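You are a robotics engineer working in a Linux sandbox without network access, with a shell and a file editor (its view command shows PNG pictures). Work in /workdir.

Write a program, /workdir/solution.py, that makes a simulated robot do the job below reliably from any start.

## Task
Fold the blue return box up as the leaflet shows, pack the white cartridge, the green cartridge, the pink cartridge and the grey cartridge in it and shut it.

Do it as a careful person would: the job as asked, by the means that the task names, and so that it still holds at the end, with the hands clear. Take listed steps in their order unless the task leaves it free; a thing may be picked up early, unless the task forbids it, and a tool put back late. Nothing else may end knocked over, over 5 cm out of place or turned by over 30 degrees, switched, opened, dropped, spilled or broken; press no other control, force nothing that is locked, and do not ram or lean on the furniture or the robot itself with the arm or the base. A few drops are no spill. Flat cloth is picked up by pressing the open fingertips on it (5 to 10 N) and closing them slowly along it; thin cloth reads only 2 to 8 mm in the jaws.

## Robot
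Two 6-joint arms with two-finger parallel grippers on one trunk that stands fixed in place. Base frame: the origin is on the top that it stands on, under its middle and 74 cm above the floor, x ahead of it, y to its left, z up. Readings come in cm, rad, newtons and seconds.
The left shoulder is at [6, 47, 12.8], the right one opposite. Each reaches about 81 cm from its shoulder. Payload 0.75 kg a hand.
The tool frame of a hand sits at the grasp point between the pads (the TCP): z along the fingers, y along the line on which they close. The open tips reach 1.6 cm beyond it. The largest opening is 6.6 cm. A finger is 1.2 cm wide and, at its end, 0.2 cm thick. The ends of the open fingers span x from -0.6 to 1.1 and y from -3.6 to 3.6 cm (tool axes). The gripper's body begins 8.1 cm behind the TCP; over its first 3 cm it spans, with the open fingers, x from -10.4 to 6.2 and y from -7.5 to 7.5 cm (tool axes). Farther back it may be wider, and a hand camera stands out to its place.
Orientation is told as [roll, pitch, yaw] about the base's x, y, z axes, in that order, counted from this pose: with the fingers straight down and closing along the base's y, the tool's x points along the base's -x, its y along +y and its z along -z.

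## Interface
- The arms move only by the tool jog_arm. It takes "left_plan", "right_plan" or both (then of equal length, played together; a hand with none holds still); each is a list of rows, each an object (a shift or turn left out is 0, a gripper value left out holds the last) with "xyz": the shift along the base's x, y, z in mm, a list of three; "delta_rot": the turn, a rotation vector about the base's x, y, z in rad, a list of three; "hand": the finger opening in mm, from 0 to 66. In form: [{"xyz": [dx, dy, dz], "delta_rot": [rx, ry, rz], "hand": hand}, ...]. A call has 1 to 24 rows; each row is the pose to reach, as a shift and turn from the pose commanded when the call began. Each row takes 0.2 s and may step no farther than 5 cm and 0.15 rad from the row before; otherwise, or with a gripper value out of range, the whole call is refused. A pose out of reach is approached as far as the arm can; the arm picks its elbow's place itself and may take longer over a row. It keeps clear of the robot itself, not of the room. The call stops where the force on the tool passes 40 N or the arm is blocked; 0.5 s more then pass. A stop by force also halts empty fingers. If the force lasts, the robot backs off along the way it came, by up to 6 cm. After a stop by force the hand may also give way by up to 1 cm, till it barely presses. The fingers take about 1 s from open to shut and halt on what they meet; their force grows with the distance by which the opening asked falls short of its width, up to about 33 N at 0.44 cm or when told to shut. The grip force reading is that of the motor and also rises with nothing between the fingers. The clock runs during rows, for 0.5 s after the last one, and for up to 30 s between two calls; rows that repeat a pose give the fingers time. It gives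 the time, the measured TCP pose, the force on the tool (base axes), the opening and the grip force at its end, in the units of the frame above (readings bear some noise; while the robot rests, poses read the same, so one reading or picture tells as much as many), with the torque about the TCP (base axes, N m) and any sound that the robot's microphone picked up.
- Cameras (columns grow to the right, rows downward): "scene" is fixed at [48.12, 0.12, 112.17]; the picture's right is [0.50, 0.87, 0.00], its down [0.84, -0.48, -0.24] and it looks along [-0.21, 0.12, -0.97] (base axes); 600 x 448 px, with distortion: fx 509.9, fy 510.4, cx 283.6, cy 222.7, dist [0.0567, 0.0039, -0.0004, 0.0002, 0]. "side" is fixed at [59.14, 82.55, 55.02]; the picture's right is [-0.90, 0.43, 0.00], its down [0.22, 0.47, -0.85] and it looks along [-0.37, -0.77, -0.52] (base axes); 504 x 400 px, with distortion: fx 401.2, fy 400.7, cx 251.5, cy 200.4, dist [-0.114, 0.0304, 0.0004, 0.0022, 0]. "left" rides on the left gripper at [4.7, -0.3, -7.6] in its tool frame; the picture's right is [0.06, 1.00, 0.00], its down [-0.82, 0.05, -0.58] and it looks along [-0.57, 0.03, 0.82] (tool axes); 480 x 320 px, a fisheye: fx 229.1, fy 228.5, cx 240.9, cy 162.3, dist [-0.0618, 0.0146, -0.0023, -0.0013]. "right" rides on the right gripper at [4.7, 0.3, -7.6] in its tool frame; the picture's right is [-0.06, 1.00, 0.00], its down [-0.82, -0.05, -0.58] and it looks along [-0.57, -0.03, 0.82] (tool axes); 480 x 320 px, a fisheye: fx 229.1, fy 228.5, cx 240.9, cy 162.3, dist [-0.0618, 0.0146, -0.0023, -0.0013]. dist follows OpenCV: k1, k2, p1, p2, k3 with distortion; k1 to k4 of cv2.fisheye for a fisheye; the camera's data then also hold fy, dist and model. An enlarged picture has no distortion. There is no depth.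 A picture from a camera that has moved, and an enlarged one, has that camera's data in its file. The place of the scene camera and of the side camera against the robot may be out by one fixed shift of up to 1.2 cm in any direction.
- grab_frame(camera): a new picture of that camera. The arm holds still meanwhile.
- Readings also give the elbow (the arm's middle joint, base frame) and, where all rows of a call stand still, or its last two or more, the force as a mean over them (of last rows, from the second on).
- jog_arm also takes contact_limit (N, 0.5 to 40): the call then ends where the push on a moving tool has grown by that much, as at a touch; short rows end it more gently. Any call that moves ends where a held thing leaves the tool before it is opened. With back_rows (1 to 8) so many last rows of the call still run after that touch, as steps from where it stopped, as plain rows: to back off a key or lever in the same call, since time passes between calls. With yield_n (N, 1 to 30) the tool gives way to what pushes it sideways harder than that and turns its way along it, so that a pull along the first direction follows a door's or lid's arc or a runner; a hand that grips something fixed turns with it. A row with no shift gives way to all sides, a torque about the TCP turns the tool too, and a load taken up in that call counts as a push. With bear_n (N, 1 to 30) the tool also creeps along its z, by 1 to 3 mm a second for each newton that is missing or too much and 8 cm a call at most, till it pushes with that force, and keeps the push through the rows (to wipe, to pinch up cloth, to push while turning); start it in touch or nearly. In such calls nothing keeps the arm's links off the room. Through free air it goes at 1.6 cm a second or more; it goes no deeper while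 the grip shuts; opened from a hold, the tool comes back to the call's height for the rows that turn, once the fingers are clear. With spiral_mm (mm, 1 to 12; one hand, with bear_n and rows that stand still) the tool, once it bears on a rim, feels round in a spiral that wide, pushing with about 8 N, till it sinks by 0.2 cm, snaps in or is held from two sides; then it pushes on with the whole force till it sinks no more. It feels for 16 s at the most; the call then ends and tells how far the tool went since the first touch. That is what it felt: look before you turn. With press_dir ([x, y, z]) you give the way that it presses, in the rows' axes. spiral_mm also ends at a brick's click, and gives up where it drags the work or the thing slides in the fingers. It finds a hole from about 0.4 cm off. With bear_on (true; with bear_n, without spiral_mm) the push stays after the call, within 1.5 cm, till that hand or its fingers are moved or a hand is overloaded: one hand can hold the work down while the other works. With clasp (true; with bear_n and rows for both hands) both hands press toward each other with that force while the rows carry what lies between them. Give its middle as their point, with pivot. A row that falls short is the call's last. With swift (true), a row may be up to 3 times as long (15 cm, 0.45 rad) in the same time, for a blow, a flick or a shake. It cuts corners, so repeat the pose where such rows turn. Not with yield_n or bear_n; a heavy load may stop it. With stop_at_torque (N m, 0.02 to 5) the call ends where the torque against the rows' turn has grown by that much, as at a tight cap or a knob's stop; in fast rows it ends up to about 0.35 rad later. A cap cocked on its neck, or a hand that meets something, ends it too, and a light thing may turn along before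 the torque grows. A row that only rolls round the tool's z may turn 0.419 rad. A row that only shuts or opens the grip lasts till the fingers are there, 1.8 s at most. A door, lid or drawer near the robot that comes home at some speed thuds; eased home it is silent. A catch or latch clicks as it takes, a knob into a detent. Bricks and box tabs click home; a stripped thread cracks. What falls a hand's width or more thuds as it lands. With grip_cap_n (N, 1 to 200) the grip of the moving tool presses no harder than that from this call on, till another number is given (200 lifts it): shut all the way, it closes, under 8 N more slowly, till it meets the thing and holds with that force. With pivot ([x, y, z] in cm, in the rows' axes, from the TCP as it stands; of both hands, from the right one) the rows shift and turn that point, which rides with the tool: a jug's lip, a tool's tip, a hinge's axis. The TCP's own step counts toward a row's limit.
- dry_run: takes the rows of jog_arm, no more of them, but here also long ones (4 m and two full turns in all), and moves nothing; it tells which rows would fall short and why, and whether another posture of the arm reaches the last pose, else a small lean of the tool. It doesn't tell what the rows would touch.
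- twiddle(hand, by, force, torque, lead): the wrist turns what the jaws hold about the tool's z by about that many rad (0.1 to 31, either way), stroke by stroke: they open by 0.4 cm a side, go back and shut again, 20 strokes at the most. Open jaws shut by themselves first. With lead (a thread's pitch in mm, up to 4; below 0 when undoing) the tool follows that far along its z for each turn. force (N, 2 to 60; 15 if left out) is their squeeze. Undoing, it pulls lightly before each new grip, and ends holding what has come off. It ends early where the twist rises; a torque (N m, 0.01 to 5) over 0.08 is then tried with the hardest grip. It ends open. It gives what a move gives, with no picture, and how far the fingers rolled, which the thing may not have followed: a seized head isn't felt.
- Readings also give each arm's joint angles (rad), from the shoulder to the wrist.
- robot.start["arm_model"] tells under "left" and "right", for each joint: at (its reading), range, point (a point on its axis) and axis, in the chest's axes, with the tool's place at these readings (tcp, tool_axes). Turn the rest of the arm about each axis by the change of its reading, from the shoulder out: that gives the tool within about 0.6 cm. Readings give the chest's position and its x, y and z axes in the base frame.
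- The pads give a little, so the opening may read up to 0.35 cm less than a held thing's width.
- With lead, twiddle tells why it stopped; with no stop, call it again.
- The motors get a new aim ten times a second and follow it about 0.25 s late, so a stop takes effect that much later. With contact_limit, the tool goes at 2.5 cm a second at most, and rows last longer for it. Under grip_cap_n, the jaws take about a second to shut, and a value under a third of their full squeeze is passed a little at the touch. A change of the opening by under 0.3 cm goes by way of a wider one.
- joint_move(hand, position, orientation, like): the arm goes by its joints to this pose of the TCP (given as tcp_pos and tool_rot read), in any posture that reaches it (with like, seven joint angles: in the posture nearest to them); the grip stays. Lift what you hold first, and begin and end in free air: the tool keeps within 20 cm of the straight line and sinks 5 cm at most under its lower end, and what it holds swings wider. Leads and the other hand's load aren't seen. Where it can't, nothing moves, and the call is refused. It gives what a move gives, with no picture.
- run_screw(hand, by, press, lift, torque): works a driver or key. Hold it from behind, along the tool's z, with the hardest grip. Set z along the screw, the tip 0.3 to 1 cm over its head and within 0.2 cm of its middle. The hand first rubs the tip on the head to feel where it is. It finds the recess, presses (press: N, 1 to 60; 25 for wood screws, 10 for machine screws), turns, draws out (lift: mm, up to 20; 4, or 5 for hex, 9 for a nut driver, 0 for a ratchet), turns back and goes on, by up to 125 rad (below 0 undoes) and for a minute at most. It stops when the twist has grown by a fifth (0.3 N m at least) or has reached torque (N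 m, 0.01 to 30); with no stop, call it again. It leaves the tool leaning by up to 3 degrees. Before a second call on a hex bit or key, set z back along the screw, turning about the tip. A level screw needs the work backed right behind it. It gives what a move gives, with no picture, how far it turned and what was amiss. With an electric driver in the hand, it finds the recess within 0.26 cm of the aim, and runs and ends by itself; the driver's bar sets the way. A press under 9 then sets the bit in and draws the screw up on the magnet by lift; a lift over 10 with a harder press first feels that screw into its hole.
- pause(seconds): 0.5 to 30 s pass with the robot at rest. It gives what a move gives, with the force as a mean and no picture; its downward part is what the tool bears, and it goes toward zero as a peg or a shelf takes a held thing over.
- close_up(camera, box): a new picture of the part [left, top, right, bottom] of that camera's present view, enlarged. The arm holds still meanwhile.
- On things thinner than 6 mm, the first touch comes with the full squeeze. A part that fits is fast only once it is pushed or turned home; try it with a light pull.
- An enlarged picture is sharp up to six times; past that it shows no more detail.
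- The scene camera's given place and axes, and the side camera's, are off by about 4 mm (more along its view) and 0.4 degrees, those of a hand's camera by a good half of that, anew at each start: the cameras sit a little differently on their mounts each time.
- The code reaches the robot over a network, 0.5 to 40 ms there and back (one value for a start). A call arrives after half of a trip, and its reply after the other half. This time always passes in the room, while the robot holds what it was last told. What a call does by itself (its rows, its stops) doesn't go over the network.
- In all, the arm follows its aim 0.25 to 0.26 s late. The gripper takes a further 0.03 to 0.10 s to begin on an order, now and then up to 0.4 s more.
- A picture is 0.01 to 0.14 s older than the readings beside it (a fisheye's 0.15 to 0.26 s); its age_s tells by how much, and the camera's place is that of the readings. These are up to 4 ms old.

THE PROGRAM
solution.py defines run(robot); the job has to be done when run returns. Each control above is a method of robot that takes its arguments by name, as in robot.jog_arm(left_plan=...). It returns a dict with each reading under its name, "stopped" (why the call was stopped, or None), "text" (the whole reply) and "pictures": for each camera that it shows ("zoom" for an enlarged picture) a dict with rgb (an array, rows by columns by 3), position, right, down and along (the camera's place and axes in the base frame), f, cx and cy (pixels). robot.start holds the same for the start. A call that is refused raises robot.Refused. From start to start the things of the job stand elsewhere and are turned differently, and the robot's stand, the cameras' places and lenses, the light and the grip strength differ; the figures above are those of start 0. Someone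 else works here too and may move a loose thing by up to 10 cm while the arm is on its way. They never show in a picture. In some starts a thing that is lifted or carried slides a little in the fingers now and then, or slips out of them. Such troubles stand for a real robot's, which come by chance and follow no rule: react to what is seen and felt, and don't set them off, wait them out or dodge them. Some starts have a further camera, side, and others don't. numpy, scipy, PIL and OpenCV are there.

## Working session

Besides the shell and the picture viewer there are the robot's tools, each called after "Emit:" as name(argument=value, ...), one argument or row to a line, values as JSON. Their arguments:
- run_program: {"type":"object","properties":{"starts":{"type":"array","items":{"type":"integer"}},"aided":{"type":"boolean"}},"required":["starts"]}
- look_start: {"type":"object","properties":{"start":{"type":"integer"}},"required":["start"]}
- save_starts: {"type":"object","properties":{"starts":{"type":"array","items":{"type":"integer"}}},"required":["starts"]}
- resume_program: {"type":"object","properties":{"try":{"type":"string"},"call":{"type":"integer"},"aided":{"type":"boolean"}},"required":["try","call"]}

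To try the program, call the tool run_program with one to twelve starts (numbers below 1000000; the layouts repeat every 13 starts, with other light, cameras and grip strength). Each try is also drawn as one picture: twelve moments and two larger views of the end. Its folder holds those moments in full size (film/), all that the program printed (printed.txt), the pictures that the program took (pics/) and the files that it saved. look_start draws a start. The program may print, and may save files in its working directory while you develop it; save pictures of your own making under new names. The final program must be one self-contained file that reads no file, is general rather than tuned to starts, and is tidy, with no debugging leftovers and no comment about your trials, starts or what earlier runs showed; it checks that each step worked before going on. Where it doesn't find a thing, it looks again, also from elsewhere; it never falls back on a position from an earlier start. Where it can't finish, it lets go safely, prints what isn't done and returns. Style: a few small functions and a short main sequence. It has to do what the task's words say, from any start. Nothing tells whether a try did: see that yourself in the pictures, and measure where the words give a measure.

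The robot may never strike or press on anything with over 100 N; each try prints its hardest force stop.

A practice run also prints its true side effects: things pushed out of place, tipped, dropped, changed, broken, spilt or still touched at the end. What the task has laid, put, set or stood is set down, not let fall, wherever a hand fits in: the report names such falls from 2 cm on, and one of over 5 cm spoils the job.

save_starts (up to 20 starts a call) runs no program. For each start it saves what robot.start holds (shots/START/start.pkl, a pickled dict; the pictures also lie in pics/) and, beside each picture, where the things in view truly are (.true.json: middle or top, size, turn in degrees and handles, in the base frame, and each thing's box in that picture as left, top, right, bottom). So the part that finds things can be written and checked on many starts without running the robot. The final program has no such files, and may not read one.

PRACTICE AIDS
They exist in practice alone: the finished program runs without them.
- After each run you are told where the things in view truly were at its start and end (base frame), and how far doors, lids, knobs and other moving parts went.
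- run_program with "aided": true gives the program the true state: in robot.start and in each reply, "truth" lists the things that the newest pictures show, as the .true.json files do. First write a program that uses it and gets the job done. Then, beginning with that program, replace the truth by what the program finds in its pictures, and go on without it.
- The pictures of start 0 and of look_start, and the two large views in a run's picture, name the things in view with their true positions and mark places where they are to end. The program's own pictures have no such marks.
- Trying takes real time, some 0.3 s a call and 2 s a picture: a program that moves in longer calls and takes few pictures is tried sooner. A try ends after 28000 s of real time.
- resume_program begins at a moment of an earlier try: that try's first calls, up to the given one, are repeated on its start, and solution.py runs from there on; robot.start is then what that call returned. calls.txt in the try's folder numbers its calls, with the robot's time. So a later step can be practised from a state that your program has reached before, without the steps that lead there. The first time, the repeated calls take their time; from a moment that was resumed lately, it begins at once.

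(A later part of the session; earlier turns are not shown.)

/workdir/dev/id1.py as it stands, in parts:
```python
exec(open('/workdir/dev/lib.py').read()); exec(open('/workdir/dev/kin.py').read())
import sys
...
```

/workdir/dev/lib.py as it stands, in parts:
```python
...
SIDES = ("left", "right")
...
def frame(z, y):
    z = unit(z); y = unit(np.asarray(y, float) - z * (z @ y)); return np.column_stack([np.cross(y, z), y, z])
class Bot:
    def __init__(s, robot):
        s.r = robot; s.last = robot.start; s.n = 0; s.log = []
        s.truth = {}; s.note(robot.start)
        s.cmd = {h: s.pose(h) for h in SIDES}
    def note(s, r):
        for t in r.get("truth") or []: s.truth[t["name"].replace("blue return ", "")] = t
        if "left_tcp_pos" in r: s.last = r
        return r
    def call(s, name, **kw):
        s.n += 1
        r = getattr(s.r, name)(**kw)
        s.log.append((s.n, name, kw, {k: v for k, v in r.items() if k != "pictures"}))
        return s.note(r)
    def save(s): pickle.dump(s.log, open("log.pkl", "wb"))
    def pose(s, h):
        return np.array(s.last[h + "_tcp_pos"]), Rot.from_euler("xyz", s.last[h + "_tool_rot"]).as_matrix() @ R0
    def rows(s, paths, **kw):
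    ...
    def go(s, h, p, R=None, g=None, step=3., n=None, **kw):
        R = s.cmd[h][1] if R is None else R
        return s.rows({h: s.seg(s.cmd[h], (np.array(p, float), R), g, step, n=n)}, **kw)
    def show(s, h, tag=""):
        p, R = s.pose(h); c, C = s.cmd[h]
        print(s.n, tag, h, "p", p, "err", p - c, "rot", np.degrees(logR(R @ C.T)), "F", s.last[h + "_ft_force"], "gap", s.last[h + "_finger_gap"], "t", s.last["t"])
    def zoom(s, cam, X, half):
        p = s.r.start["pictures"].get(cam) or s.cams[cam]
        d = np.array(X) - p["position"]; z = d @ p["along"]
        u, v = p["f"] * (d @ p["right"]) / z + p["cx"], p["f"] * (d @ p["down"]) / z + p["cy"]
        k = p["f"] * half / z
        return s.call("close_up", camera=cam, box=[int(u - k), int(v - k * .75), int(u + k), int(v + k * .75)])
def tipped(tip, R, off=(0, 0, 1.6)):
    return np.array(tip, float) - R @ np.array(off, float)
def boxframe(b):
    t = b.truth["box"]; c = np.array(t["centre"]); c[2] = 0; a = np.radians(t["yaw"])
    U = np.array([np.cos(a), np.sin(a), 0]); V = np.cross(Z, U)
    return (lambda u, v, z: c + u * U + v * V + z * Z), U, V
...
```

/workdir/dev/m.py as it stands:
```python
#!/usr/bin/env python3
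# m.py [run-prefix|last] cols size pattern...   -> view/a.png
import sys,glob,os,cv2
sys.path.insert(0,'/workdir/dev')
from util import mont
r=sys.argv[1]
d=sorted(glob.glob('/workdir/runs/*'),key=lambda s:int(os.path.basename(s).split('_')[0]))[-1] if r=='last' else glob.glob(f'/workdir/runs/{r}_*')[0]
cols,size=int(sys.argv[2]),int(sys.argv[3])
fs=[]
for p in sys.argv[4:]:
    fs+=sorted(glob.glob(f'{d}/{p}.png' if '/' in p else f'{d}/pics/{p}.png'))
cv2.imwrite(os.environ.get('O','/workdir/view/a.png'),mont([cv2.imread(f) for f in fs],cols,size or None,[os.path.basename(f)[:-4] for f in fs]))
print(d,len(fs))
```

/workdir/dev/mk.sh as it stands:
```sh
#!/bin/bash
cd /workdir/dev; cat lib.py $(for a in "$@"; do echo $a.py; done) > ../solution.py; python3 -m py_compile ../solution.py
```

Emit:
run_program(
  starts=[1],
  aided=true,
)

```text
start 1: the program ran to its end; ended at 38 s after 27 calls; force stops 0; side effects: filter box is still touched; picture: runs/005_start1/film.png
truly, at the start (base frame, cm): blue return box middle [24.1, -5.6, 0.2], turned 91.0 degrees; white cartridge middle [12.6, 25.0, 1.5], turned -71.0 degrees; blue return box inside top [23.7, -5.6, 0.3], turned 91.0 degrees; green cartridge middle [19.0, 26.8, 1.5], turned -77.0 degrees; pink cartridge middle [25.5, 28.7, 1.5], turned -71.0 degrees; grey cartridge middle [31.9, 30.5, 1.5], turned -77.0 degrees; blue return box left inner wall middle [24.7, -26.5, 0.2], turned to 0.0 degrees (shut 90.0, open 0.0); small filter tray middle [22.3, 27.8, 0.6], turned -74.0 degrees; blue return box left wall top middle [24.6, -23.0, 0.2], turned to 0.0 degrees (shut 90.0, open 0.0); blue return box left front ear middle [34.1, -18.8, 0.2], turned to -0.0 degrees (shut 90.0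, open 0.0); blue return box left outer wall middle [24.5, -19.6, 0.2], turned to 0.0 degrees (shut 90.0, open 0.0); blue return box right inner wall middle [23.6, 15.4, 0.2], turned to 0.0 degrees (shut 90.0, open 0.0); blue return box left back ear middle [14.8, -19.3, 0.2], turned to 0.0 degrees (shut 90.0, open 0.0); blue return box right wall top middle [23.7, 11.9, 0.2], turned to 0.0 degrees (shut 90.0, open 0.0); blue return box right front ear middle [33.5, 8.2, 0.2], turned to -0.0 degrees (shut 90.0, open 0.0)
truly, at the end (base frame, cm): blue return box middle [23.8, -6.1, 0.2], turned 89.0 degrees; white cartridge middle [12.6, 25.0, 1.5], turned -71.0 degrees; blue return box inside top [23.4, -6.1, 0.3], turned 89.0 degrees; green cartridge middle [19.0, 26.8, 1.5], turned -77.0 degrees; pink cartridge middle [25.5, 28.7, 1.5], turned -71.0 degrees; grey cartridge middle [31.9, 30.5, 1.5], turned -77.0 degrees; blue return box back wall middle [14.0, -5.9, 0.2], turned to 0.0 degrees (shut 90.0, open 0.0); blue return box front wall middle [33.6, -6.3, 0.2], turned to 1.1 degrees (shut 90.0, open 0.0); blue return box left front ear middle [33.2, -19.8, 0.2], turned to 0.0 degrees (shut 90.0, open 0.0); blue return box right outer wall middle [24.1, 7.9, 0.2], turned to 0.0 degrees (shut 90.0, open 0.0); blue return box right back ear middle [14.4, 7.6, 0.2], turned to 0.0 degrees (shut 90.0, open 0.0); blue return box right wall top middle [24.1, 11.4, 0.2], turned to -0.0 degrees (shut 90.0, open 0.0); blue return box left outer wall middle [23.5, -20.1, 0.2], turned to 0.0 degrees (shut 90.0, open 0.0); blue return box right front ear middle [33.7, 7.2, 0.2], turned to 0.0 degrees (shut 90.0, open 0.0); blue return box lid middle [4.3, -5.7, 0.2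], turned to -0.0 degrees (shut 90.0, open 0.0); blue return box left wall top middle [23.4, -23.6, 0.2], turned to -0.0 degrees (shut 90.0, open 0.0)
truly, parts that move: blue return box left inner wall turns from 90 (shut) to 0 (open) degrees: 0 at the start, 0 to 0 on the way, -0 at the end; blue return box left wall top turns from 90 (shut) to 0 (open) degrees: 0 at the start, 0 to 0 on the way, -0 at the end; blue return box left front ear turns from 90 (shut) to 0 (open) degrees: -0 at the start, -0 to -0 on the way, 0 at the end; blue return box left outer wall turns from 90 (shut) to 0 (open) degrees: 0 at the start, 0 to 0.1 on the way, 0 at the end; blue return box right inner wall turns from 90 (shut) to 0 (open) degrees: 0 at the start, 0 to 0 on the way, -0 at the end; blue return box left back ear turns from 90 (shut) to 0 (open) degrees: 0 at the start, 0 to 0 on the way, 0 at the end; blue return box right wall top turns from 90 (shut) to 0 (open) degrees: 0 at the start, 0 to 0 on the way, -0 at the end; blue return box right front ear turns from 90 (shut) to 0 (open) degrees: -0 at the start, -0 to -0 on the way, 0 at the end
3  left p [21.58 -2.81  1.83] err [ 0.13 -0.16  1.54] rot [-0.4  -1.41  0.03] F [-2.4, -1.4, 18.7] gap 6.59 t 7.2
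4  right p [ 36.75 -12.39  16.66] err [-0.15 -0.26 -0.18] rot [-0.06  0.61 -1.22] F [-16.5, -14.5, -6.1] gap 6.59 t 10.4
5  right p [ 36.35 -12.14   4.82] err [-0.05 -0.    0.48] rot [ 0.28  0.33 -0.59] F [3.2, 2.6, 4.7] gap 6.59 t 11.9
6 bear right p [ 36.33 -12.11   3.37] err [-0.07  0.03 -0.97] rot [ 0.4   0.22 -0.59] F [3.8, 3.1, 5.7] gap 6.59 t 14.9
[]
     tip [ -6.98 -14.42   0.52]
    {} [([24.2, -5.8, 0.2], 91.0, 0)]
9 bear right p [ 34.9  -12.54   2.88] err [ 0.77 -0.39 -0.49] rot [-0.11 -0.4  -0.4 ] F [19.4, 10.6, 7.1] gap 6.59 t 17.9
[]
     tip [ -7.4  -13.     0.04]
    {} [([24.2, -5.8, 0.2], 91.0, 0)]
12 bear right p [ 34.74 -12.63   2.85] err [-0.16 -0.09 -0.03] rot [-0.06 -0.11 -0.29] F [21.6, 10.2, 6.5] gap 6.59 t 19.7
[]
     tip [ -7.51 -12.84   0.02]
    {} [([24.1, -5.9, 0.2], 91.0, 0)]
15 bear right p [ 32.83 -12.38   3.98] err [-1.91  0.25 -1.37] rot [-1.21  1.72  0.85] F [14.0, 12.4, -4.5] gap 6.59 t 22.3
[]
     tip [ -7.25 -10.85   1.08]
    {'fwl': 1} [([23.8, -6.1, 0.2], 89.0, 0)]
18  right p [ 30.91 -12.41   5.65] err [0.08 0.   0.17] rot [-0.11 -0.    0.  ] F [13.0, 12.3, -1.4] gap 6.59 t 24.1
    {'fwl': 1} [([23.8, -6.1, 0.2], 89.0, 0)]
21  right p [ 28.32 -12.56   5.69] err [-0.01 -0.1   0.21] rot [-0.17  0.11  0.11] F [11.8, 11.4, -2.2] gap 6.59 t 26.0
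    {'fwl': 1} [([23.8, -6.1, 0.2], 89.0, 0)]
24  right p [ 34.94 -12.23   6.76] err [-0.39  0.11  1.28] rot [ 0.98 -0.79 -0.05] F [-14.9, -12.2, -1.4] gap 6.59 t 27.8
    {'fwl': 1} [([23.8, -6.1, 0.2], 89.0, 0)]
    {'fwl': 1} [([23.8, -6.1, 0.2], 89.0, 0)]
```

```bash
cd /workdir; d=$(ls -d runs/*|tail -1); head -c 2000 $d/printed.txt; dev/m.py last 4 400 '0[0-9][1-9]_right' '0[1-9]0_right' '*zoom'
```

```text
3  left p [21.58 -2.81  1.83] err [ 0.13 -0.16  1.54] rot [-0.4  -1.41  0.03] F [-2.4, -1.4, 18.7] gap 6.59 t 7.2
4  right p [ 36.75 -12.39  16.66] err [-0.15 -0.26 -0.18] rot [-0.06  0.61 -1.22] F [-16.5, -14.5, -6.1] gap 6.59 t 10.4
5  right p [ 36.35 -12.14   4.82] err [-0.05 -0.    0.48] rot [ 0.28  0.33 -0.59] F [3.2, 2.6, 4.7] gap 6.59 t 11.9
6 bear right p [ 36.33 -12.11   3.37] err [-0.07  0.03 -0.97] rot [ 0.4   0.22 -0.59] F [3.8, 3.1, 5.7] gap 6.59 t 14.9
[]
     tip [ -6.98 -14.42   0.52]
    {} [([24.2, -5.8, 0.2], 91.0, 0)]
9 bear right p [ 34.9  -12.54   2.88] err [ 0.77 -0.39 -0.49] rot [-0.11 -0.4  -0.4 ] F [19.4, 10.6, 7.1] gap 6.59 t 17.9
[]
     tip [ -7.4  -13.     0.04]
    {} [([24.2, -5.8, 0.2], 91.0, 0)]
12 bear right p [ 34.74 -12.63   2.85] err [-0.16 -0.09 -0.03] rot [-0.06 -0.11 -0.29] F [21.6, 10.2, 6.5] gap 6.59 t 19.7
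[]
     tip [ -7.51 -12.84   0.02]
    {} [([24.1, -5.9, 0.2], 91.0, 0)]
15 bear right p [ 32.83 -12.38   3.98] err [-1.91  0.25 -1.37] rot [-1.21  1.72  0.85] F [14.0, 12.4, -4.5] gap 6.59 t 22.3
[]
     tip [ -7.25 -10.85   1.08]
    {'fwl': 1} [([23.8, -6.1, 0.2], 89.0, 0)]
18  right p [ 30.91 -12.41   5.65] err [0.08 0.   0.17] rot [-0.11 -0.    0.  ] F [13.0, 12.3, -1.4] gap 6.59 t 24.1
    {'fwl': 1} [([23.8, -6.1, 0.2], 89.0, 0)]
21  right p [ 28.32 -12.56   5.69] err [-0.01 -0.1   0.21] rot [-0.17  0.11  0.11] F [11.8, 11.4, -2.2] gap 6.59 t 26.0
    {'fwl': 1} [([23.8, -6.1, 0.2], 89.0, 0)]
24  right p [ 34.94 -12.23   6.76] err [-0.39  0.11  1.28] rot [ 0.98 -0.79 -0.05] F [-14.9, -12.2, -1.4] gap 6.59 t 27.8
    {'fwl': 1} [([23.8, -6.1, 0.2], 89.0, 0)]
    {'fwl': 1} [([23.8, -6.1, 0.2], 89.0, 0)]
/workdir/runs/005_start1 14
```

View /workdir/view/a.png

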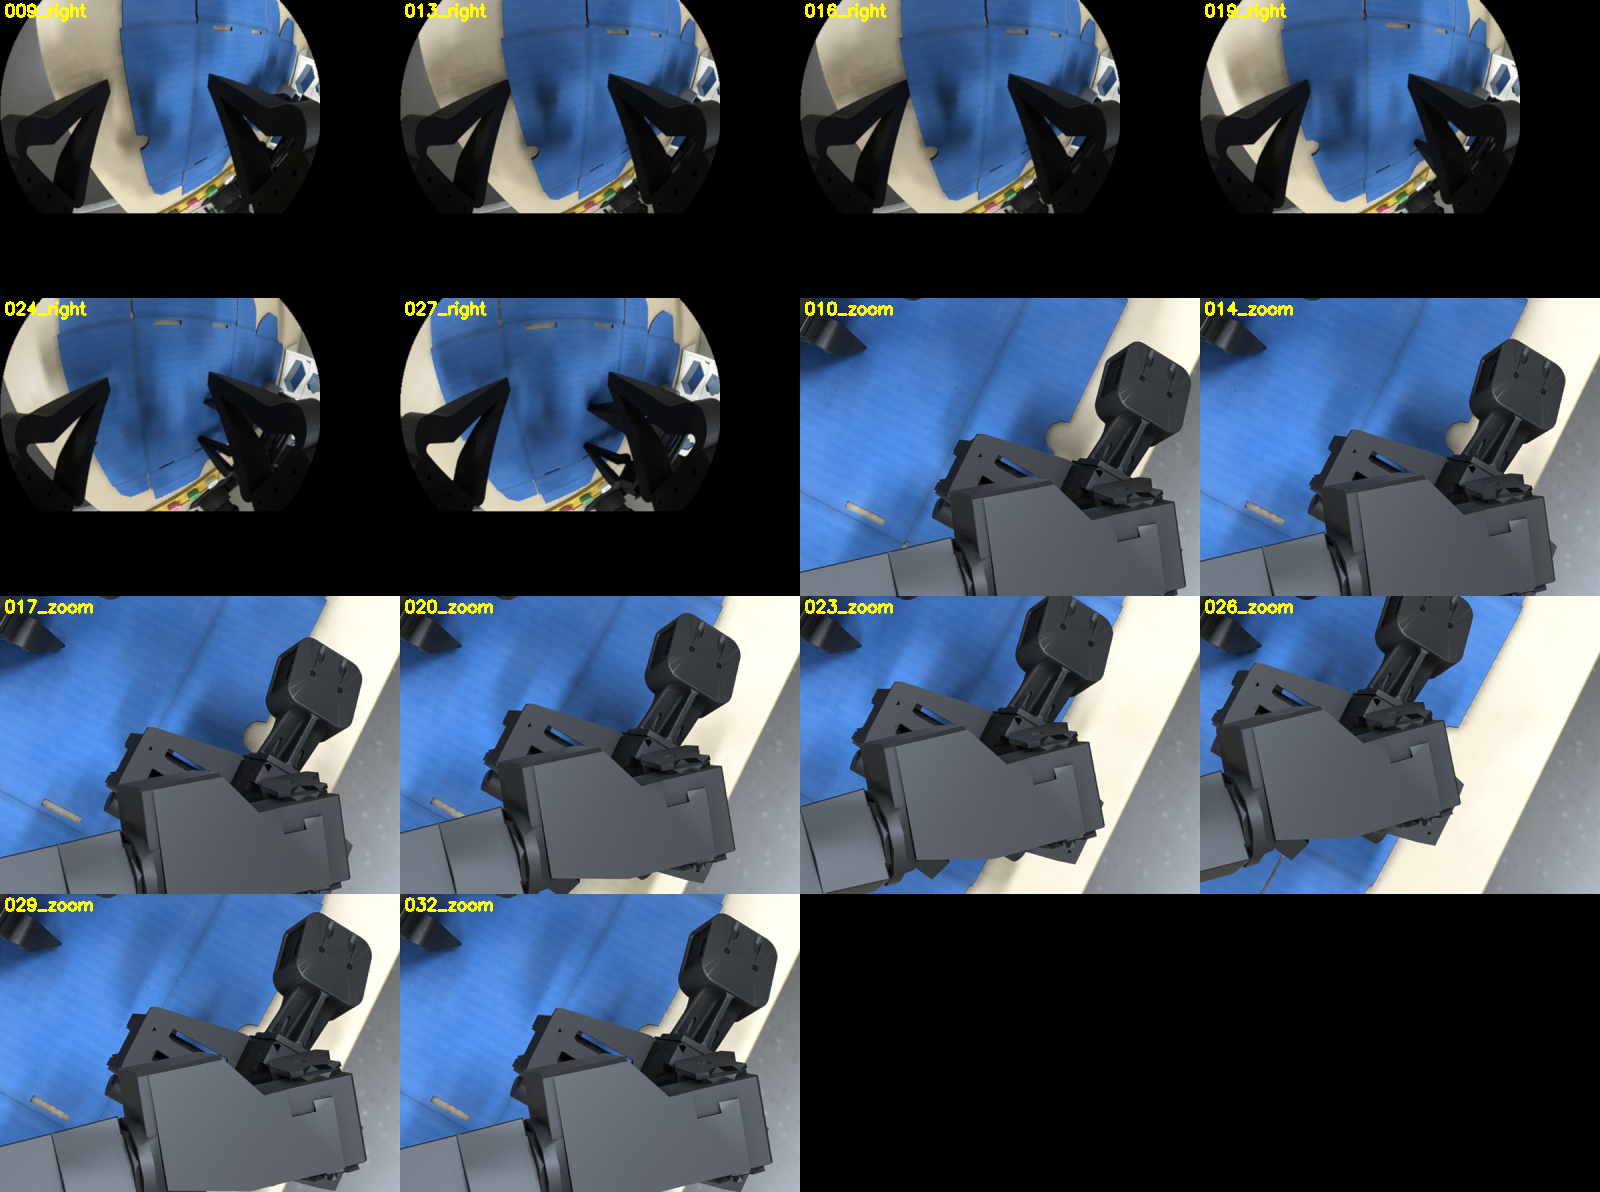

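```bash
cd /workdir; python3 - <<'EOF'
s=open('dev/lib.py').read()
s=s.replace('''        s.cmd = {h: s.pose(h) for h in SIDES}
''','''        s.cmd = {h: s.pose(h) for h in SIDES}
        s.cams = dict(robot.start.get("pictures") or {})
        if "scene" not in s.cams: s.cams.update(s.call("grab_frame", camera="scene")["pictures"])
''').replace('p = s.r.start["pictures"].get(cam) or s.cams[cam]','''if cam not in s.cams: s.cams.update(s.call("grab_frame", camera=cam)["pictures"])
        p = s.cams[cam]''')
open('dev/lib.py','w').write(s)
EOF
cat > dev/e4.py <<'EOF'
def run(robot):
    b = Bot(robot); B, U, V = boxframe(b)
    L, h = "left", "right"
    off = (0.25, -3.3, 1.6)
    def look():
        r = b.call("close_up", camera=h, box=[110, 80, 230, 160])
        s = {t["name"][16:]: t["now"] for t in r["truth"] if "now" in t}
        print("     tip", (b.pose(h)[0] + b.pose(h)[1] @ off - B(0, 0, 0)) @ np.c_[U, V, Z], s.get("front wall"), s.get("left front ear"), b.last[h + "_ft_force"], b.truth["box"]["centre"])
    look()
    for i in range(14):
        b.go(h, b.cmd[h][0] + .25 * Z + .1 * V, n=2); look()
    b.save()
EOF
dev/mk.sh e4
```

```text
(no output)
```

Emit:
resume_program(
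  try="runs/005_start1",
  call=12,
  aided=true,
)

```text
start 1: the program ran to its end; ended at 33 s after 30 calls; force stops 0; side effects: filter box is still touched; picture: runs/006_start1/film.png
truly, at the start (base frame, cm): blue return box middle [24.1, -5.6, 0.2], turned 91.0 degrees; white cartridge middle [12.6, 25.0, 1.5], turned -71.0 degrees; blue return box inside top [23.7, -5.6, 0.3], turned 91.0 degrees; green cartridge middle [19.0, 26.8, 1.5], turned -77.0 degrees; pink cartridge middle [25.5, 28.7, 1.5], turned -71.0 degrees; grey cartridge middle [31.9, 30.5, 1.5], turned -77.0 degrees; blue return box left inner wall middle [24.7, -26.5, 0.2], turned to 0.0 degrees (shut 90.0, open 0.0); small filter tray middle [22.3, 27.8, 0.6], turned -74.0 degrees; blue return box left wall top middle [24.6, -23.0, 0.2], turned to 0.0 degrees (shut 90.0, open 0.0); blue return box left front ear middle [34.1, -18.8, 0.2], turned to -0.0 degrees (shut 90.0, open 0.0); blue return box left outer wall middle [24.5, -19.6, 0.2], turned to 0.0 degrees (shut 90.0, open 0.0); blue return box right inner wall middle [23.6, 15.4, 0.2], turned to 0.0 degrees (shut 90.0, open 0.0); blue return box left back ear middle [14.8, -19.3, 0.2], turned to 0.0 degrees (shut 90.0, open 0.0); blue return box right wall top middle [23.7, 11.9, 0.2], turned to 0.0 degrees (shut 90.0, open 0.0); blue return box right front ear middle [33.5, 8.2, 0.2], turned to -0.0 degrees (shut 90.0, open 0.0)
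truly, at the end (base frame, cm): blue return box middle [23.6, -6.1, 0.2], turned 88.0 degrees; white cartridge middle [12.6, 25.0, 1.5], turned -71.0 degrees; blue return box inside top [23.2, -6.1, 0.3], turned 88.0 degrees; green cartridge middle [19.0, 26.8, 1.5], turned -77.0 degrees; pink cartridge middle [25.5, 28.7, 1.5], turned -71.0 degrees; grey cartridge middle [31.9, 30.5, 1.5], turned -77.0 degrees; blue return box front wall middle [33.4, -6.5, 0.2], turned to 0.0 degrees (shut 90.0, open 0.0); blue return box back wall middle [13.8, -5.8, 0.2], turned to 0.0 degrees (shut 90.0, open 0.0); blue return box left front ear middle [32.9, -19.9, 0.2], turned to 0.0 degrees (shut 90.0, open 0.0); blue return box right outer wall middle [24.1, 7.9, 0.2], turned to 0.0 degrees (shut 90.0, open 0.0); blue return box left outer wall middle [23.2, -20.1, 0.2], turned to 0.2 degrees (shut 90.0, open 0.0); blue return box right back ear middle [14.4, 7.7, 0.2], turned to 0.0 degrees (shut 90.0, open 0.0); blue return box right wall top middle [24.2, 11.3, 0.2], turned to -0.0 degrees (shut 90.0, open 0.0); blue return box left wall top middle [23.1, -23.6, 0.2], turned to -0.0 degrees (shut 90.0, open 0.0); blue return box right front ear middle [33.7, 7.0, 0.2], turned to 0.0 degrees (shut 90.0, open 0.0); blue return box lid middle [4.2, -5.5, 0.2], turned to 0.0 degrees (shut 90.0, open 0.0)
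truly, parts that move: blue return box left inner wall turns from 90 (shut) to 0 (open) degrees: 0 at the start, 0 to 0 on the way, 0 at the end; blue return box left wall top turns from 90 (shut) to 0 (open) degrees: 0 at the start, 0 to 0 on the way, -0 at the end; blue return box left front ear turns from 90 (shut) to 0 (open) degrees: -0 at the start, -0 to -0 on the way, 0 at the end; blue return box left outer wall turns from 90 (shut) to 0 (open) degrees: 0 at the start, 0 to 0.2 on the way, 0.2 at the end; blue return box right inner wall turns from 90 (shut) to 0 (open) degrees: 0 at the start, 0 to 0 on the way, -0 at the end; blue return box left back ear turns from 90 (shut) to 0 (open) degrees: 0 at the start, 0 to 0 on the way, 0 at the end; blue return box right wall top turns from 90 (shut) to 0 (open) degrees: 0 at the start, 0 to 0 on the way, -0 at the end; blue return box right front ear turns from 90 (shut) to 0 (open) degrees: -0 at the start, -0 to -0 on the way, 0 at the end
     tip [ -7.2  -12.86   0.02] 0.0 0.0 [21.3, 10.4, 6.0] [24.1, -5.9, 0.2]
     tip [ -7.23 -12.81   0.02] 0.0 0.0 [18.7, 8.7, 3.3] [24.1, -5.9, 0.2]
     tip [ -7.3  -12.66   0.02] 0.0 0.0 [19.3, 9.8, 2.1] [24.0, -6.0, 0.2]
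     tip [ -7.39 -12.49   0.03] -0.0 0.0 [20.8, 9.8, 0.7] [23.9, -6.0, 0.2]
     tip [ -7.47 -12.32   0.05] 0.0 0.0 [16.9, 6.2, -2.5] [23.8, -6.1, 0.2]
     tip [ -7.48 -12.23   0.06] 0.1 0.0 [16.7, 7.9, -3.0] [23.7, -6.1, 0.2]
     tip [ -7.45 -12.03   0.26] -0.0 0.0 [15.1, 9.7, -3.1] [23.6, -6.1, 0.2]
     tip [ -6.97 -11.02   0.33] 0.0 0.0 [12.8, 12.1, -3.6] [23.6, -6.1, 0.2]
     tip [ -6.99 -10.98   0.5 ] 0.0 0.0 [11.7, 11.4, -4.2] [23.6, -6.1, 0.2]
     tip [ -6.95 -10.84   0.77] 0.0 0.0 [11.6, 10.6, -3.7] [23.6, -6.1, 0.2]
     tip [ -7.   -10.75   0.97] 0.0 0.0 [10.5, 8.5, -4.9] [23.6, -6.1, 0.2]
     tip [ -6.99 -10.65   1.38] 0.0 0.0 [8.9, 8.5, -4.7] [23.6, -6.1, 0.2]
     tip [ -6.98 -10.61   1.66] 0.0 0.0 [12.9, 11.1, -3.7] [23.6, -6.1, 0.2]
     tip [ -6.99 -10.46   1.97] 0.0 0.0 [10.2, 10.0, -3.0] [23.6, -6.1, 0.2]
     tip [ -7.04 -10.41   2.08] 0.0 0.0 [6.8, 7.9, -5.6] [23.6, -6.1, 0.2]
```

```bash
cd /workdir; dev/m.py last 5 340 '*zoom'
```

```text
/workdir/runs/006_start1 15
```

View /workdir/view/a.png

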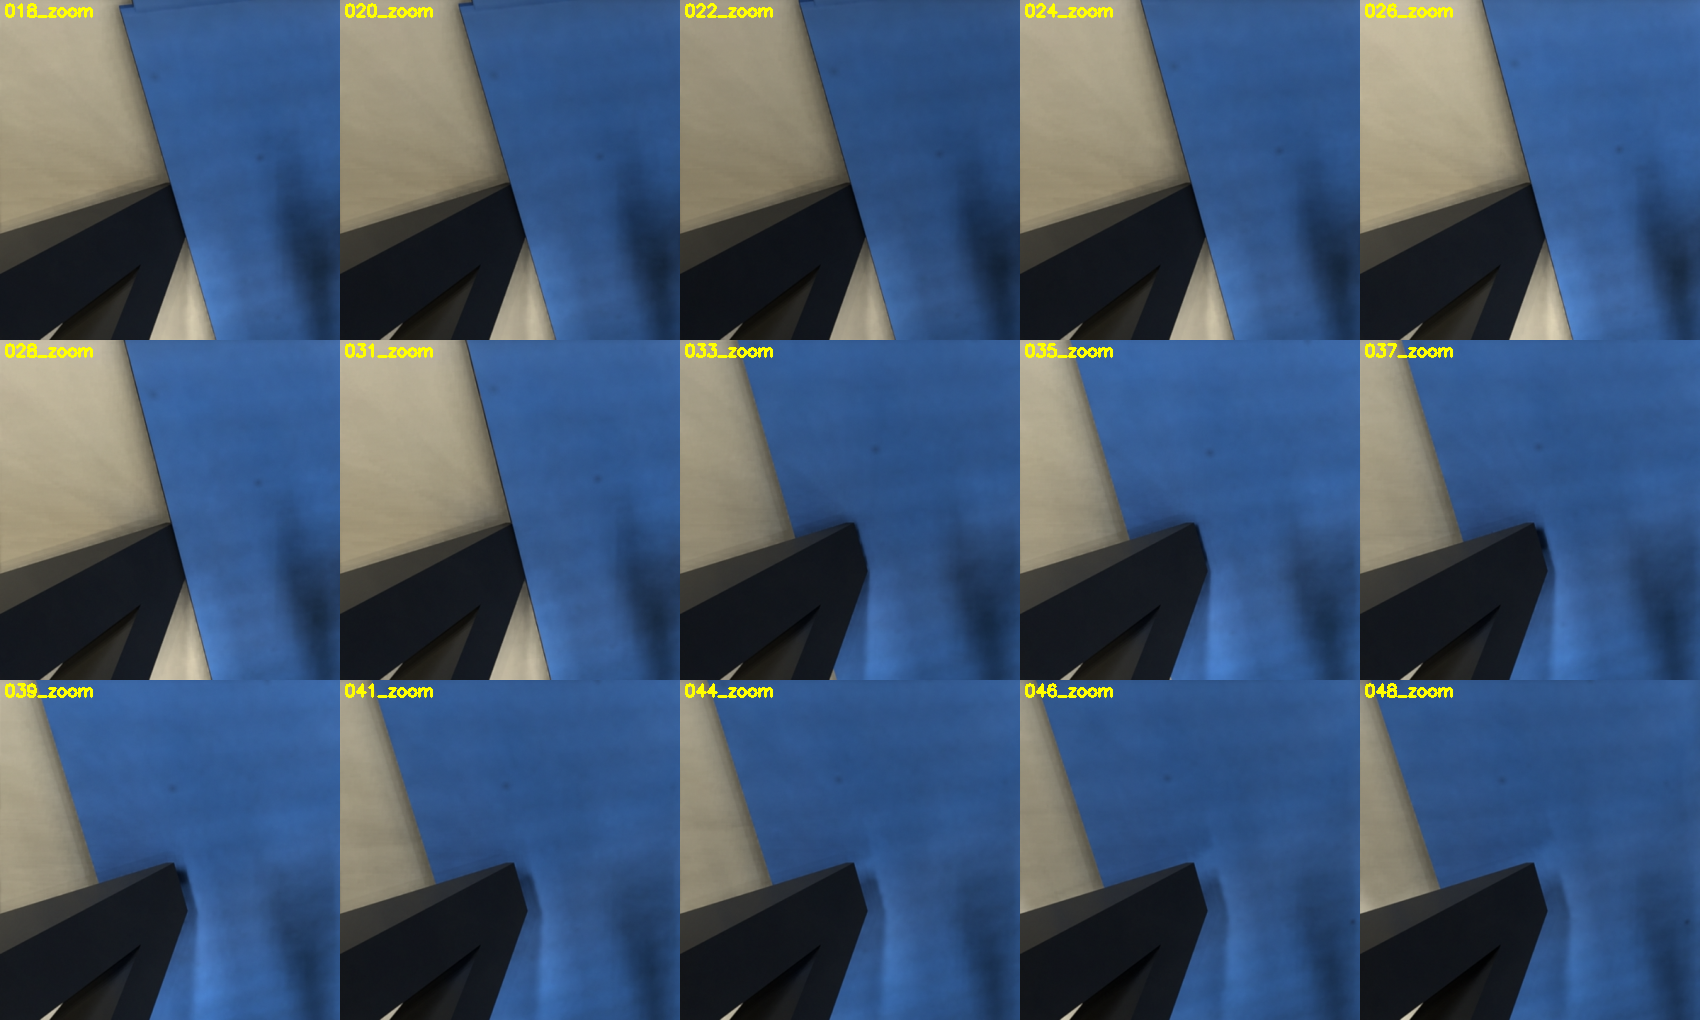

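```bash
cd /workdir; cat > dev/e5.py <<'EOF'
def run(robot):
    b = Bot(robot); B, U, V = boxframe(b)
    L, h = "left", "right"
    off = (0.25, -3.3, 1.6)
    def look():
        r = b.call("close_up", camera=h, box=[90, 60, 270, 180])
        s = {t["name"][16:]: t["now"] for t in r["truth"] if "now" in t}
        print(b.n, "tip", (b.pose(h)[0] + b.pose(h)[1] @ off - B(0, 0, 0)) @ np.c_[U, V, Z], s.get("front wall"), s.get("left front ear"), b.last[h + "_ft_force"], b.truth["box"]["centre"])
    b.go(L, b.cmd[L][0] - .9 * Z, n=2); b.show(L); look()
    p, R = b.cmd[h]
    b.rows({h: [(p + v * V + z * Z, R, None) for v, z in ((.5, .7), (.9, 2.5), (1.6, 3.8))]}); look()
    for v, z in ((2.5, 5), (4, 6), (6, 6.3), (2, 6.3), (-2, 6)):
        b.go(h, p + v * V + z * Z, n=2); look()
    b.call("pause", seconds=10); look()
    b.save()
EOF
dev/mk.sh e5
```

```text
(no output)
```

Emit:
resume_program(
  try="runs/005_start1",
  call=12,
  aided=true,
)

```text
start 1: the program ran to its end; ended at 37 s after 17 calls; force stops 0; side effects: filter box is still touched; picture: runs/007_start1/film.png
truly, at the start (base frame, cm): blue return box middle [24.1, -5.6, 0.2], turned 91.0 degrees; white cartridge middle [12.6, 25.0, 1.5], turned -71.0 degrees; blue return box inside top [23.7, -5.6, 0.3], turned 91.0 degrees; green cartridge middle [19.0, 26.8, 1.5], turned -77.0 degrees; pink cartridge middle [25.5, 28.7, 1.5], turned -71.0 degrees; grey cartridge middle [31.9, 30.5, 1.5], turned -77.0 degrees; blue return box left inner wall middle [24.7, -26.5, 0.2], turned to 0.0 degrees (shut 90.0, open 0.0); small filter tray middle [22.3, 27.8, 0.6], turned -74.0 degrees; blue return box left wall top middle [24.6, -23.0, 0.2], turned to 0.0 degrees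 (shut 90.0, open 0.0); blue return box left front ear middle [34.1, -18.8, 0.2], turned to -0.0 degrees (shut 90.0, open 0.0); blue return box left outer wall middle [24.5, -19.6, 0.2], turned to 0.0 degrees (shut 90.0, open 0.0); blue return box right inner wall middle [23.6, 15.4, 0.2], turned to 0.0 degrees (shut 90.0, open 0.0); blue return box left back ear middle [14.8, -19.3, 0.2], turned to 0.0 degrees (shut 90.0, open 0.0); blue return box right wall top middle [23.7, 11.9, 0.2], turned to 0.0 degrees (shut 90.0, open 0.0); blue return box right front ear middle [33.5, 8.2, 0.2], turned to -0.0 degrees (shut 90.0, open 0.0)
truly, at the end (base frame, cm): blue return box middle [23.7, -6.2, 0.2], turned 88.0 degrees; white cartridge middle [12.6, 25.0, 1.5], turned -71.0 degrees; blue return box inside top [23.3, -6.2, 0.3], turned 88.0 degrees; green cartridge middle [19.0, 26.8, 1.5], turned -77.0 degrees; pink cartridge middle [25.5, 28.7, 1.5], turned -71.0 degrees; grey cartridge middle [31.9, 30.5, 1.5], turned -77.0 degrees; blue return box back wall middle [13.9, -5.9, 0.2], turned to 0.0 degrees (shut 90.0, open 0.0); blue return box front wall middle [33.4, -6.6, 0.2], turned to 0.0 degrees (shut 90.0, open 0.0); blue return box right outer wall middle [24.2, 7.7, 0.2], turned to 0.0 degrees (shut 90.0, open 0.0); blue return box left front ear middle [32.8, -20.1, 0.2], turned to 0.0 degrees (shut 90.0, open 0.0); blue return box right back ear middle [14.5, 7.6, 0.2], turned to 0.0 degrees (shut 90.0, open 0.0); blue return box right wall top middle [24.3, 11.2, 0.2], turned to -0.0 degrees (shut 90.0, open 0.0); blue return box right front ear middle [33.8, 6.9, 0.2], turned to 0.0 degrees (shut 90.0, open 0.0); blue return box left outer wall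 middle [23.1, -20.2, 0.2], turned to 0.5 degrees (shut 90.0, open 0.0); blue return box lid middle [4.2, -5.5, 0.2], turned to -0.0 degrees (shut 90.0, open 0.0); blue return box left back ear middle [13.5, -19.4, 0.2], turned to 0.0 degrees (shut 90.0, open 0.0)
truly, parts that move: blue return box left inner wall turns from 90 (shut) to 0 (open) degrees: 0 at the start, 0 to 0 on the way, -0 at the end; blue return box left wall top turns from 90 (shut) to 0 (open) degrees: 0 at the start, 0 to 0 on the way, -0 at the end; blue return box left front ear turns from 90 (shut) to 0 (open) degrees: -0 at the start, -0 to -0 on the way, 0 at the end; blue return box left outer wall turns from 90 (shut) to 0 (open) degrees: 0 at the start, 0 to 0.5 on the way, 0.5 at the end; blue return box right inner wall turns from 90 (shut) to 0 (open) degrees: 0 at the start, 0 to 0 on the way, 0 at the end; blue return box left back ear turns from 90 (shut) to 0 (open) degrees: 0 at the start, 0 to 0 on the way, 0 at the end; blue return box right wall top turns from 90 (shut) to 0 (open) degrees: 0 at the start, 0 to 0 on the way, -0 at the end; blue return box right front ear turns from 90 (shut) to 0 (open) degrees: -0 at the start, -0 to -0 on the way, 0 at the end
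2  left p [21.47 -2.88  1.82] err [-0.01 -0.01  0.89] rot [-0.1  -0.17 -0.16] F [-3.0, -3.7, 28.7] gap 6.59 t 20.7
3 tip [ -7.2  -12.83   0.01] 0.0 0.0 [19.4, 9.8, 6.6] [24.1, -5.9, 0.2]
5 tip [ -6.99 -10.17   2.63] 0.0 0.0 [12.8, 12.2, -2.6] [23.6, -6.2, 0.2]
7 tip [-6.87 -9.28  3.73] 0.0 0.0 [13.2, 12.2, -2.3] [23.6, -6.2, 0.2]
9 tip [-6.74 -7.89  4.77] 0.0 0.0 [12.1, 12.9, -1.5] [23.6, -6.2, 0.2]
11 tip [-6.87 -5.91  5.2 ] 0.0 0.0 [11.4, 12.9, -0.4] [23.6, -6.2, 0.2]
13 tip [-6.8  -9.38  6.38] 0.0 0.0 [-12.4, -11.7, -2.3] [23.6, -6.2, 0.2]
15 tip [ -6.87 -13.41   5.91] 0.0 0.0 [-14.5, -12.5, -2.2] [23.7, -6.2, 0.2]
17 tip [ -6.81 -13.62   5.96] 0.0 0.0 [-7.6, -5.0, -0.3] [23.7, -6.2, 0.2]
```

```bash
cd /workdir; cat > dev/e6.py <<'EOF'
def run(robot):
    b = Bot(robot); B, U, V = boxframe(b)
    L, h = "left", "right"
    RL = frame(-Z - .3 * U, -V)
    b.go(L, B(-2, 0, 20), RL, g=6.6); b.go(L, tipped(B(-2, 0, 2), RL)); b.go(L, tipped(B(-2, 0, -1.8), RL), n=5); b.show(L)
    off = (0.25, 3.3, 1.6)
    def look(tag):
        r = b.call("close_up", camera=h, box=[230, 60, 410, 180])
        s = {t["name"][16:]: t["now"] for t in r["truth"] if "now" in t}
        print(b.n, tag, "tip", (b.pose(h)[0] + b.pose(h)[1] @ off - B(0, 0, 0)) @ np.c_[U, V, Z], [s.get("left " + k) for k in ("inner wall", "wall top", "outer wall")], b.last[h + "_ft_force"], b.truth["box"]["centre"])
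    def bear(d, f, move, n):
        b.go(h, b.cmd[h][0] + move, n=n, bear_n=f, press_dir=list(d)); b.cmd[h] = b.pose(h)
    for deg in (55, 40, 15):
        t = np.radians(deg)
        R = frame(-Z * np.cos(t) + U * np.sin(t), -U - Z)
        T = lambda u, v, z: tipped(B(u, v, z), R, off)
        b.go(h, T(-26, 0, 8), R, g=6.6); b.show(h)
        b.go(h, T(-25.5, 0, -.6), n=6); look("down")
        bear(-Z, 2, 2.5 * U, 12); look("slid")
        bear(-Z, 2, .7 * U, 5); look("slid")
        p = b.cmd[h][0]
        b.rows({h: [(p + u * U + z * Z, R, None) for u, z in ((0, .8), (.2, 1.6), (.4, 2.4))]}); look("up")
        b.go(h, p + 2 * U + 4 * Z, n=3); look("up")
        b.go(h, p - 4 * U + 5 * Z, n=3); look("off")
        B, U, V = boxframe(b)
    b.save()
EOF
dev/mk.sh e6
```

```text
(no output)
```

Emit:
run_program(
  starts=[1],
  aided=true,
)

```text
start 1: the program crashed; ended at 38 s after 38 calls; force stops 2, the hardest at 44 N; side effects: filter box is still touched; filter box left inner is still touched; picture: runs/008_start1/film.png
truly, at the start (base frame, cm): blue return box middle [24.1, -5.6, 0.2], turned 91.0 degrees; white cartridge middle [12.6, 25.0, 1.5], turned -71.0 degrees; blue return box inside top [23.7, -5.6, 0.3], turned 91.0 degrees; green cartridge middle [19.0, 26.8, 1.5], turned -77.0 degrees; pink cartridge middle [25.5, 28.7, 1.5], turned -71.0 degrees; grey cartridge middle [31.9, 30.5, 1.5], turned -77.0 degrees; blue return box left inner wall middle [24.7, -26.5, 0.2], turned to 0.0 degrees (shut 90.0, open 0.0); small filter tray middle [22.3, 27.8, 0.6], turned -74.0 degrees; blue return box left wall top middle [24.6, -23.0, 0.2], turned to 0.0 degrees (shut 90.0, open 0.0); blue return box left front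 ear middle [34.1, -18.8, 0.2], turned to -0.0 degrees (shut 90.0, open 0.0); blue return box left outer wall middle [24.5, -19.6, 0.2], turned to 0.0 degrees (shut 90.0, open 0.0); blue return box right inner wall middle [23.6, 15.4, 0.2], turned to 0.0 degrees (shut 90.0, open 0.0); blue return box left back ear middle [14.8, -19.3, 0.2], turned to 0.0 degrees (shut 90.0, open 0.0); blue return box right wall top middle [23.7, 11.9, 0.2], turned to 0.0 degrees (shut 90.0, open 0.0); blue return box right front ear middle [33.5, 8.2, 0.2], turned to -0.0 degrees (shut 90.0, open 0.0)
truly, at the end (base frame, cm): blue return box middle [24.2, -5.8, 0.2], turned 92.0 degrees; white cartridge middle [12.6, 25.0, 1.5], turned -71.0 degrees; blue return box inside top [23.8, -5.8, 0.3], turned 92.0 degrees; green cartridge middle [19.0, 26.8, 1.5], turned -77.0 degrees; pink cartridge middle [25.5, 28.7, 1.5], turned -71.0 degrees; grey cartridge middle [31.9, 30.5, 1.5], turned -77.0 degrees; blue return box left inner wall middle [25.0, -26.7, 0.2], turned to -0.0 degrees (shut 90.0, open 0.0); blue return box left wall top middle [24.9, -23.3, 0.2], turned to -0.0 degrees (shut 90.0, open 0.0); blue return box left outer wall middle [24.8, -19.8, 0.2], turned to -0.0 degrees (shut 90.0, open 0.0); blue return box front wall middle [34.0, -5.4, 0.2], turned to 0.0 degrees (shut 90.0, open 0.0); blue return box back wall middle [14.4, -6.2, 0.2], turned to -0.0 degrees (shut 90.0, open 0.0); blue return box left back ear middle [15.1, -19.7, 0.2], turned to 0.0 degrees (shut 90.0, open 0.0); blue return box left front ear middle [34.4, -18.9, 0.2], turned to 0.0 degrees (shut 90.0, open 0.0); blue return box right outer wall middle [23.7, 8.2, 0.2], turned to 0.0 degrees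 (shut 90.0, open 0.0); blue return box right front ear middle [33.4, 8.0, 0.2], turned to 0.0 degrees (shut 90.0, open 0.0); blue return box right back ear middle [14.0, 7.3, 0.2], turned to 0.0 degrees (shut 90.0, open 0.0)
truly, parts that move: blue return box left inner wall turns from 90 (shut) to 0 (open) degrees: 0 at the start, 0 to 0 on the way, -0 at the end; blue return box left wall top turns from 90 (shut) to 0 (open) degrees: 0 at the start, 0 to 0 on the way, -0 at the end; blue return box left front ear turns from 90 (shut) to 0 (open) degrees: -0 at the start, -0 to -0 on the way, 0 at the end; blue return box left outer wall turns from 90 (shut) to 0 (open) degrees: 0 at the start, 0 to 0 on the way, -0 at the end; blue return box right inner wall turns from 90 (shut) to 0 (open) degrees: 0 at the start, 0 to 0 on the way, 0 at the end; blue return box left back ear turns from 90 (shut) to 0 (open) degrees: 0 at the start, 0 to 0 on the way, 0 at the end; blue return box right wall top turns from 90 (shut) to 0 (open) degrees: 0 at the start, 0 to 0 on the way, -0 at the end; blue return box right front ear turns from 90 (shut) to 0 (open) degrees: -0 at the start, -0 to -0 on the way, 0 at the end
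[-0.0, -0.0, 0.0] [3.3, 0.0, -8.1] [24.3, -6.3, 0.2]
15 up tip [-23.81   0.8    4.38] [-0.0, -0.0, 0.0] [-1.5, -2.7, -8.5] [24.3, -6.3, 0.2]
17 off tip [-29.3    0.57   5.57] [-0.0, -0.0, 0.0] [-1.8, 2.0, -9.2] [24.3, -6.3, 0.2]
18  right p [ 23.96 -30.91  10.46] err [-0.52 -0.11 -0.89] rot [ 0.13  2.01 -0.28] F [0.1, -2.1, -6.6] gap 6.59 t 21.7
20 down tip [-25.53   0.05  -0.01] [-0.0, -0.0, 0.0] [-6.7, -16.1, 32.3] [24.3, -6.3, 0.2]
STOP 21 stopped in row 10 (right hand): the force on the tool passed its limit at 43 N (the readings are from after the stop); the commanded pose is now the measured one
22 slid tip [-24.37   0.47   0.02] [-0.0, -0.0, 0.0] [-3.3, -1.9, 4.9] [24.3, -6.3, 0.2]
24 slid tip [-23.97   0.72   0.04] [-0.0, -0.0, 0.0] [-2.0, -6.4, -2.4] [24.3, -6.3, 0.2]
26 up tip [-23.56   0.7    2.07] [-0.0, -0.0, 0.0] [-2.2, -0.5, -10.1] [24.3, -6.3, 0.2]
28 up tip [-21.96   0.74   3.62] [-0.0, -0.0, 0.0] [-0.4, -1.3, -8.8] [24.3, -6.3, 0.2]
30 off tip [-27.47   0.15   5.17] [-0.0, -0.0, 0.0] [9.2, 1.7, -3.2] [24.3, -6.3, 0.2]
31  right p [ 24.29 -31.24   8.96] err [-0.57 -1.72 -1.44] rot [14.58  1.57 -0.33] F [-0.5, -0.6, -7.5] gap 6.59 t 32.0
STOP 32 stopped in row 6 (right hand): the force on the tool passed its limit at 44 N (the readings are from after the stop); the commanded pose is now the measured one
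33 down tip [-26.36  -0.08   0.04] [-0.0, -0.0, 0.0] [-1.8, -0.8, 2.3] [24.3, -6.3, 0.2]
35 slid tip [-24.35   0.21   0.04] [-0.0, -0.0, 0.0] [-11.5, -22.3, 20.4] [24.3, -6.3, 0.2]
37 slid tip [-23.33   0.05   0.3 ] [0.0, -0.0, -0.0] [-8.1, -8.1, 6.5] [24.2, -5.8, 0.2]
Traceback (most recent call last):
  File "solution.py", line 93, in run
    b.rows({h: [(p + u * U + z * Z, R, None) for u, z in ((0, .8), (.2, 1.6), (.4, 2.4))]}); look("up")
    ~~~~~~^^^^^^^^^^^^^^^^^^^^^^^^^^^^^^^^^^^^^^^^^^^^^^^^^^^^^^^^^^^^^^^^^^^^^^^^^^^^^^^^^
  File "solution.py", line 39, in rows
    r = s.call("jog_arm", **args, **kw)
  File "solution.py", line 26, in call
    r = getattr(s.r, name)(**kw)
Refused: row 1 steps farther than a row can; nothing moved
```

```bash
cd /workdir; dev/m.py last 6 280 '*zoom'
```

```text
/workdir/runs/008_start1 15
```

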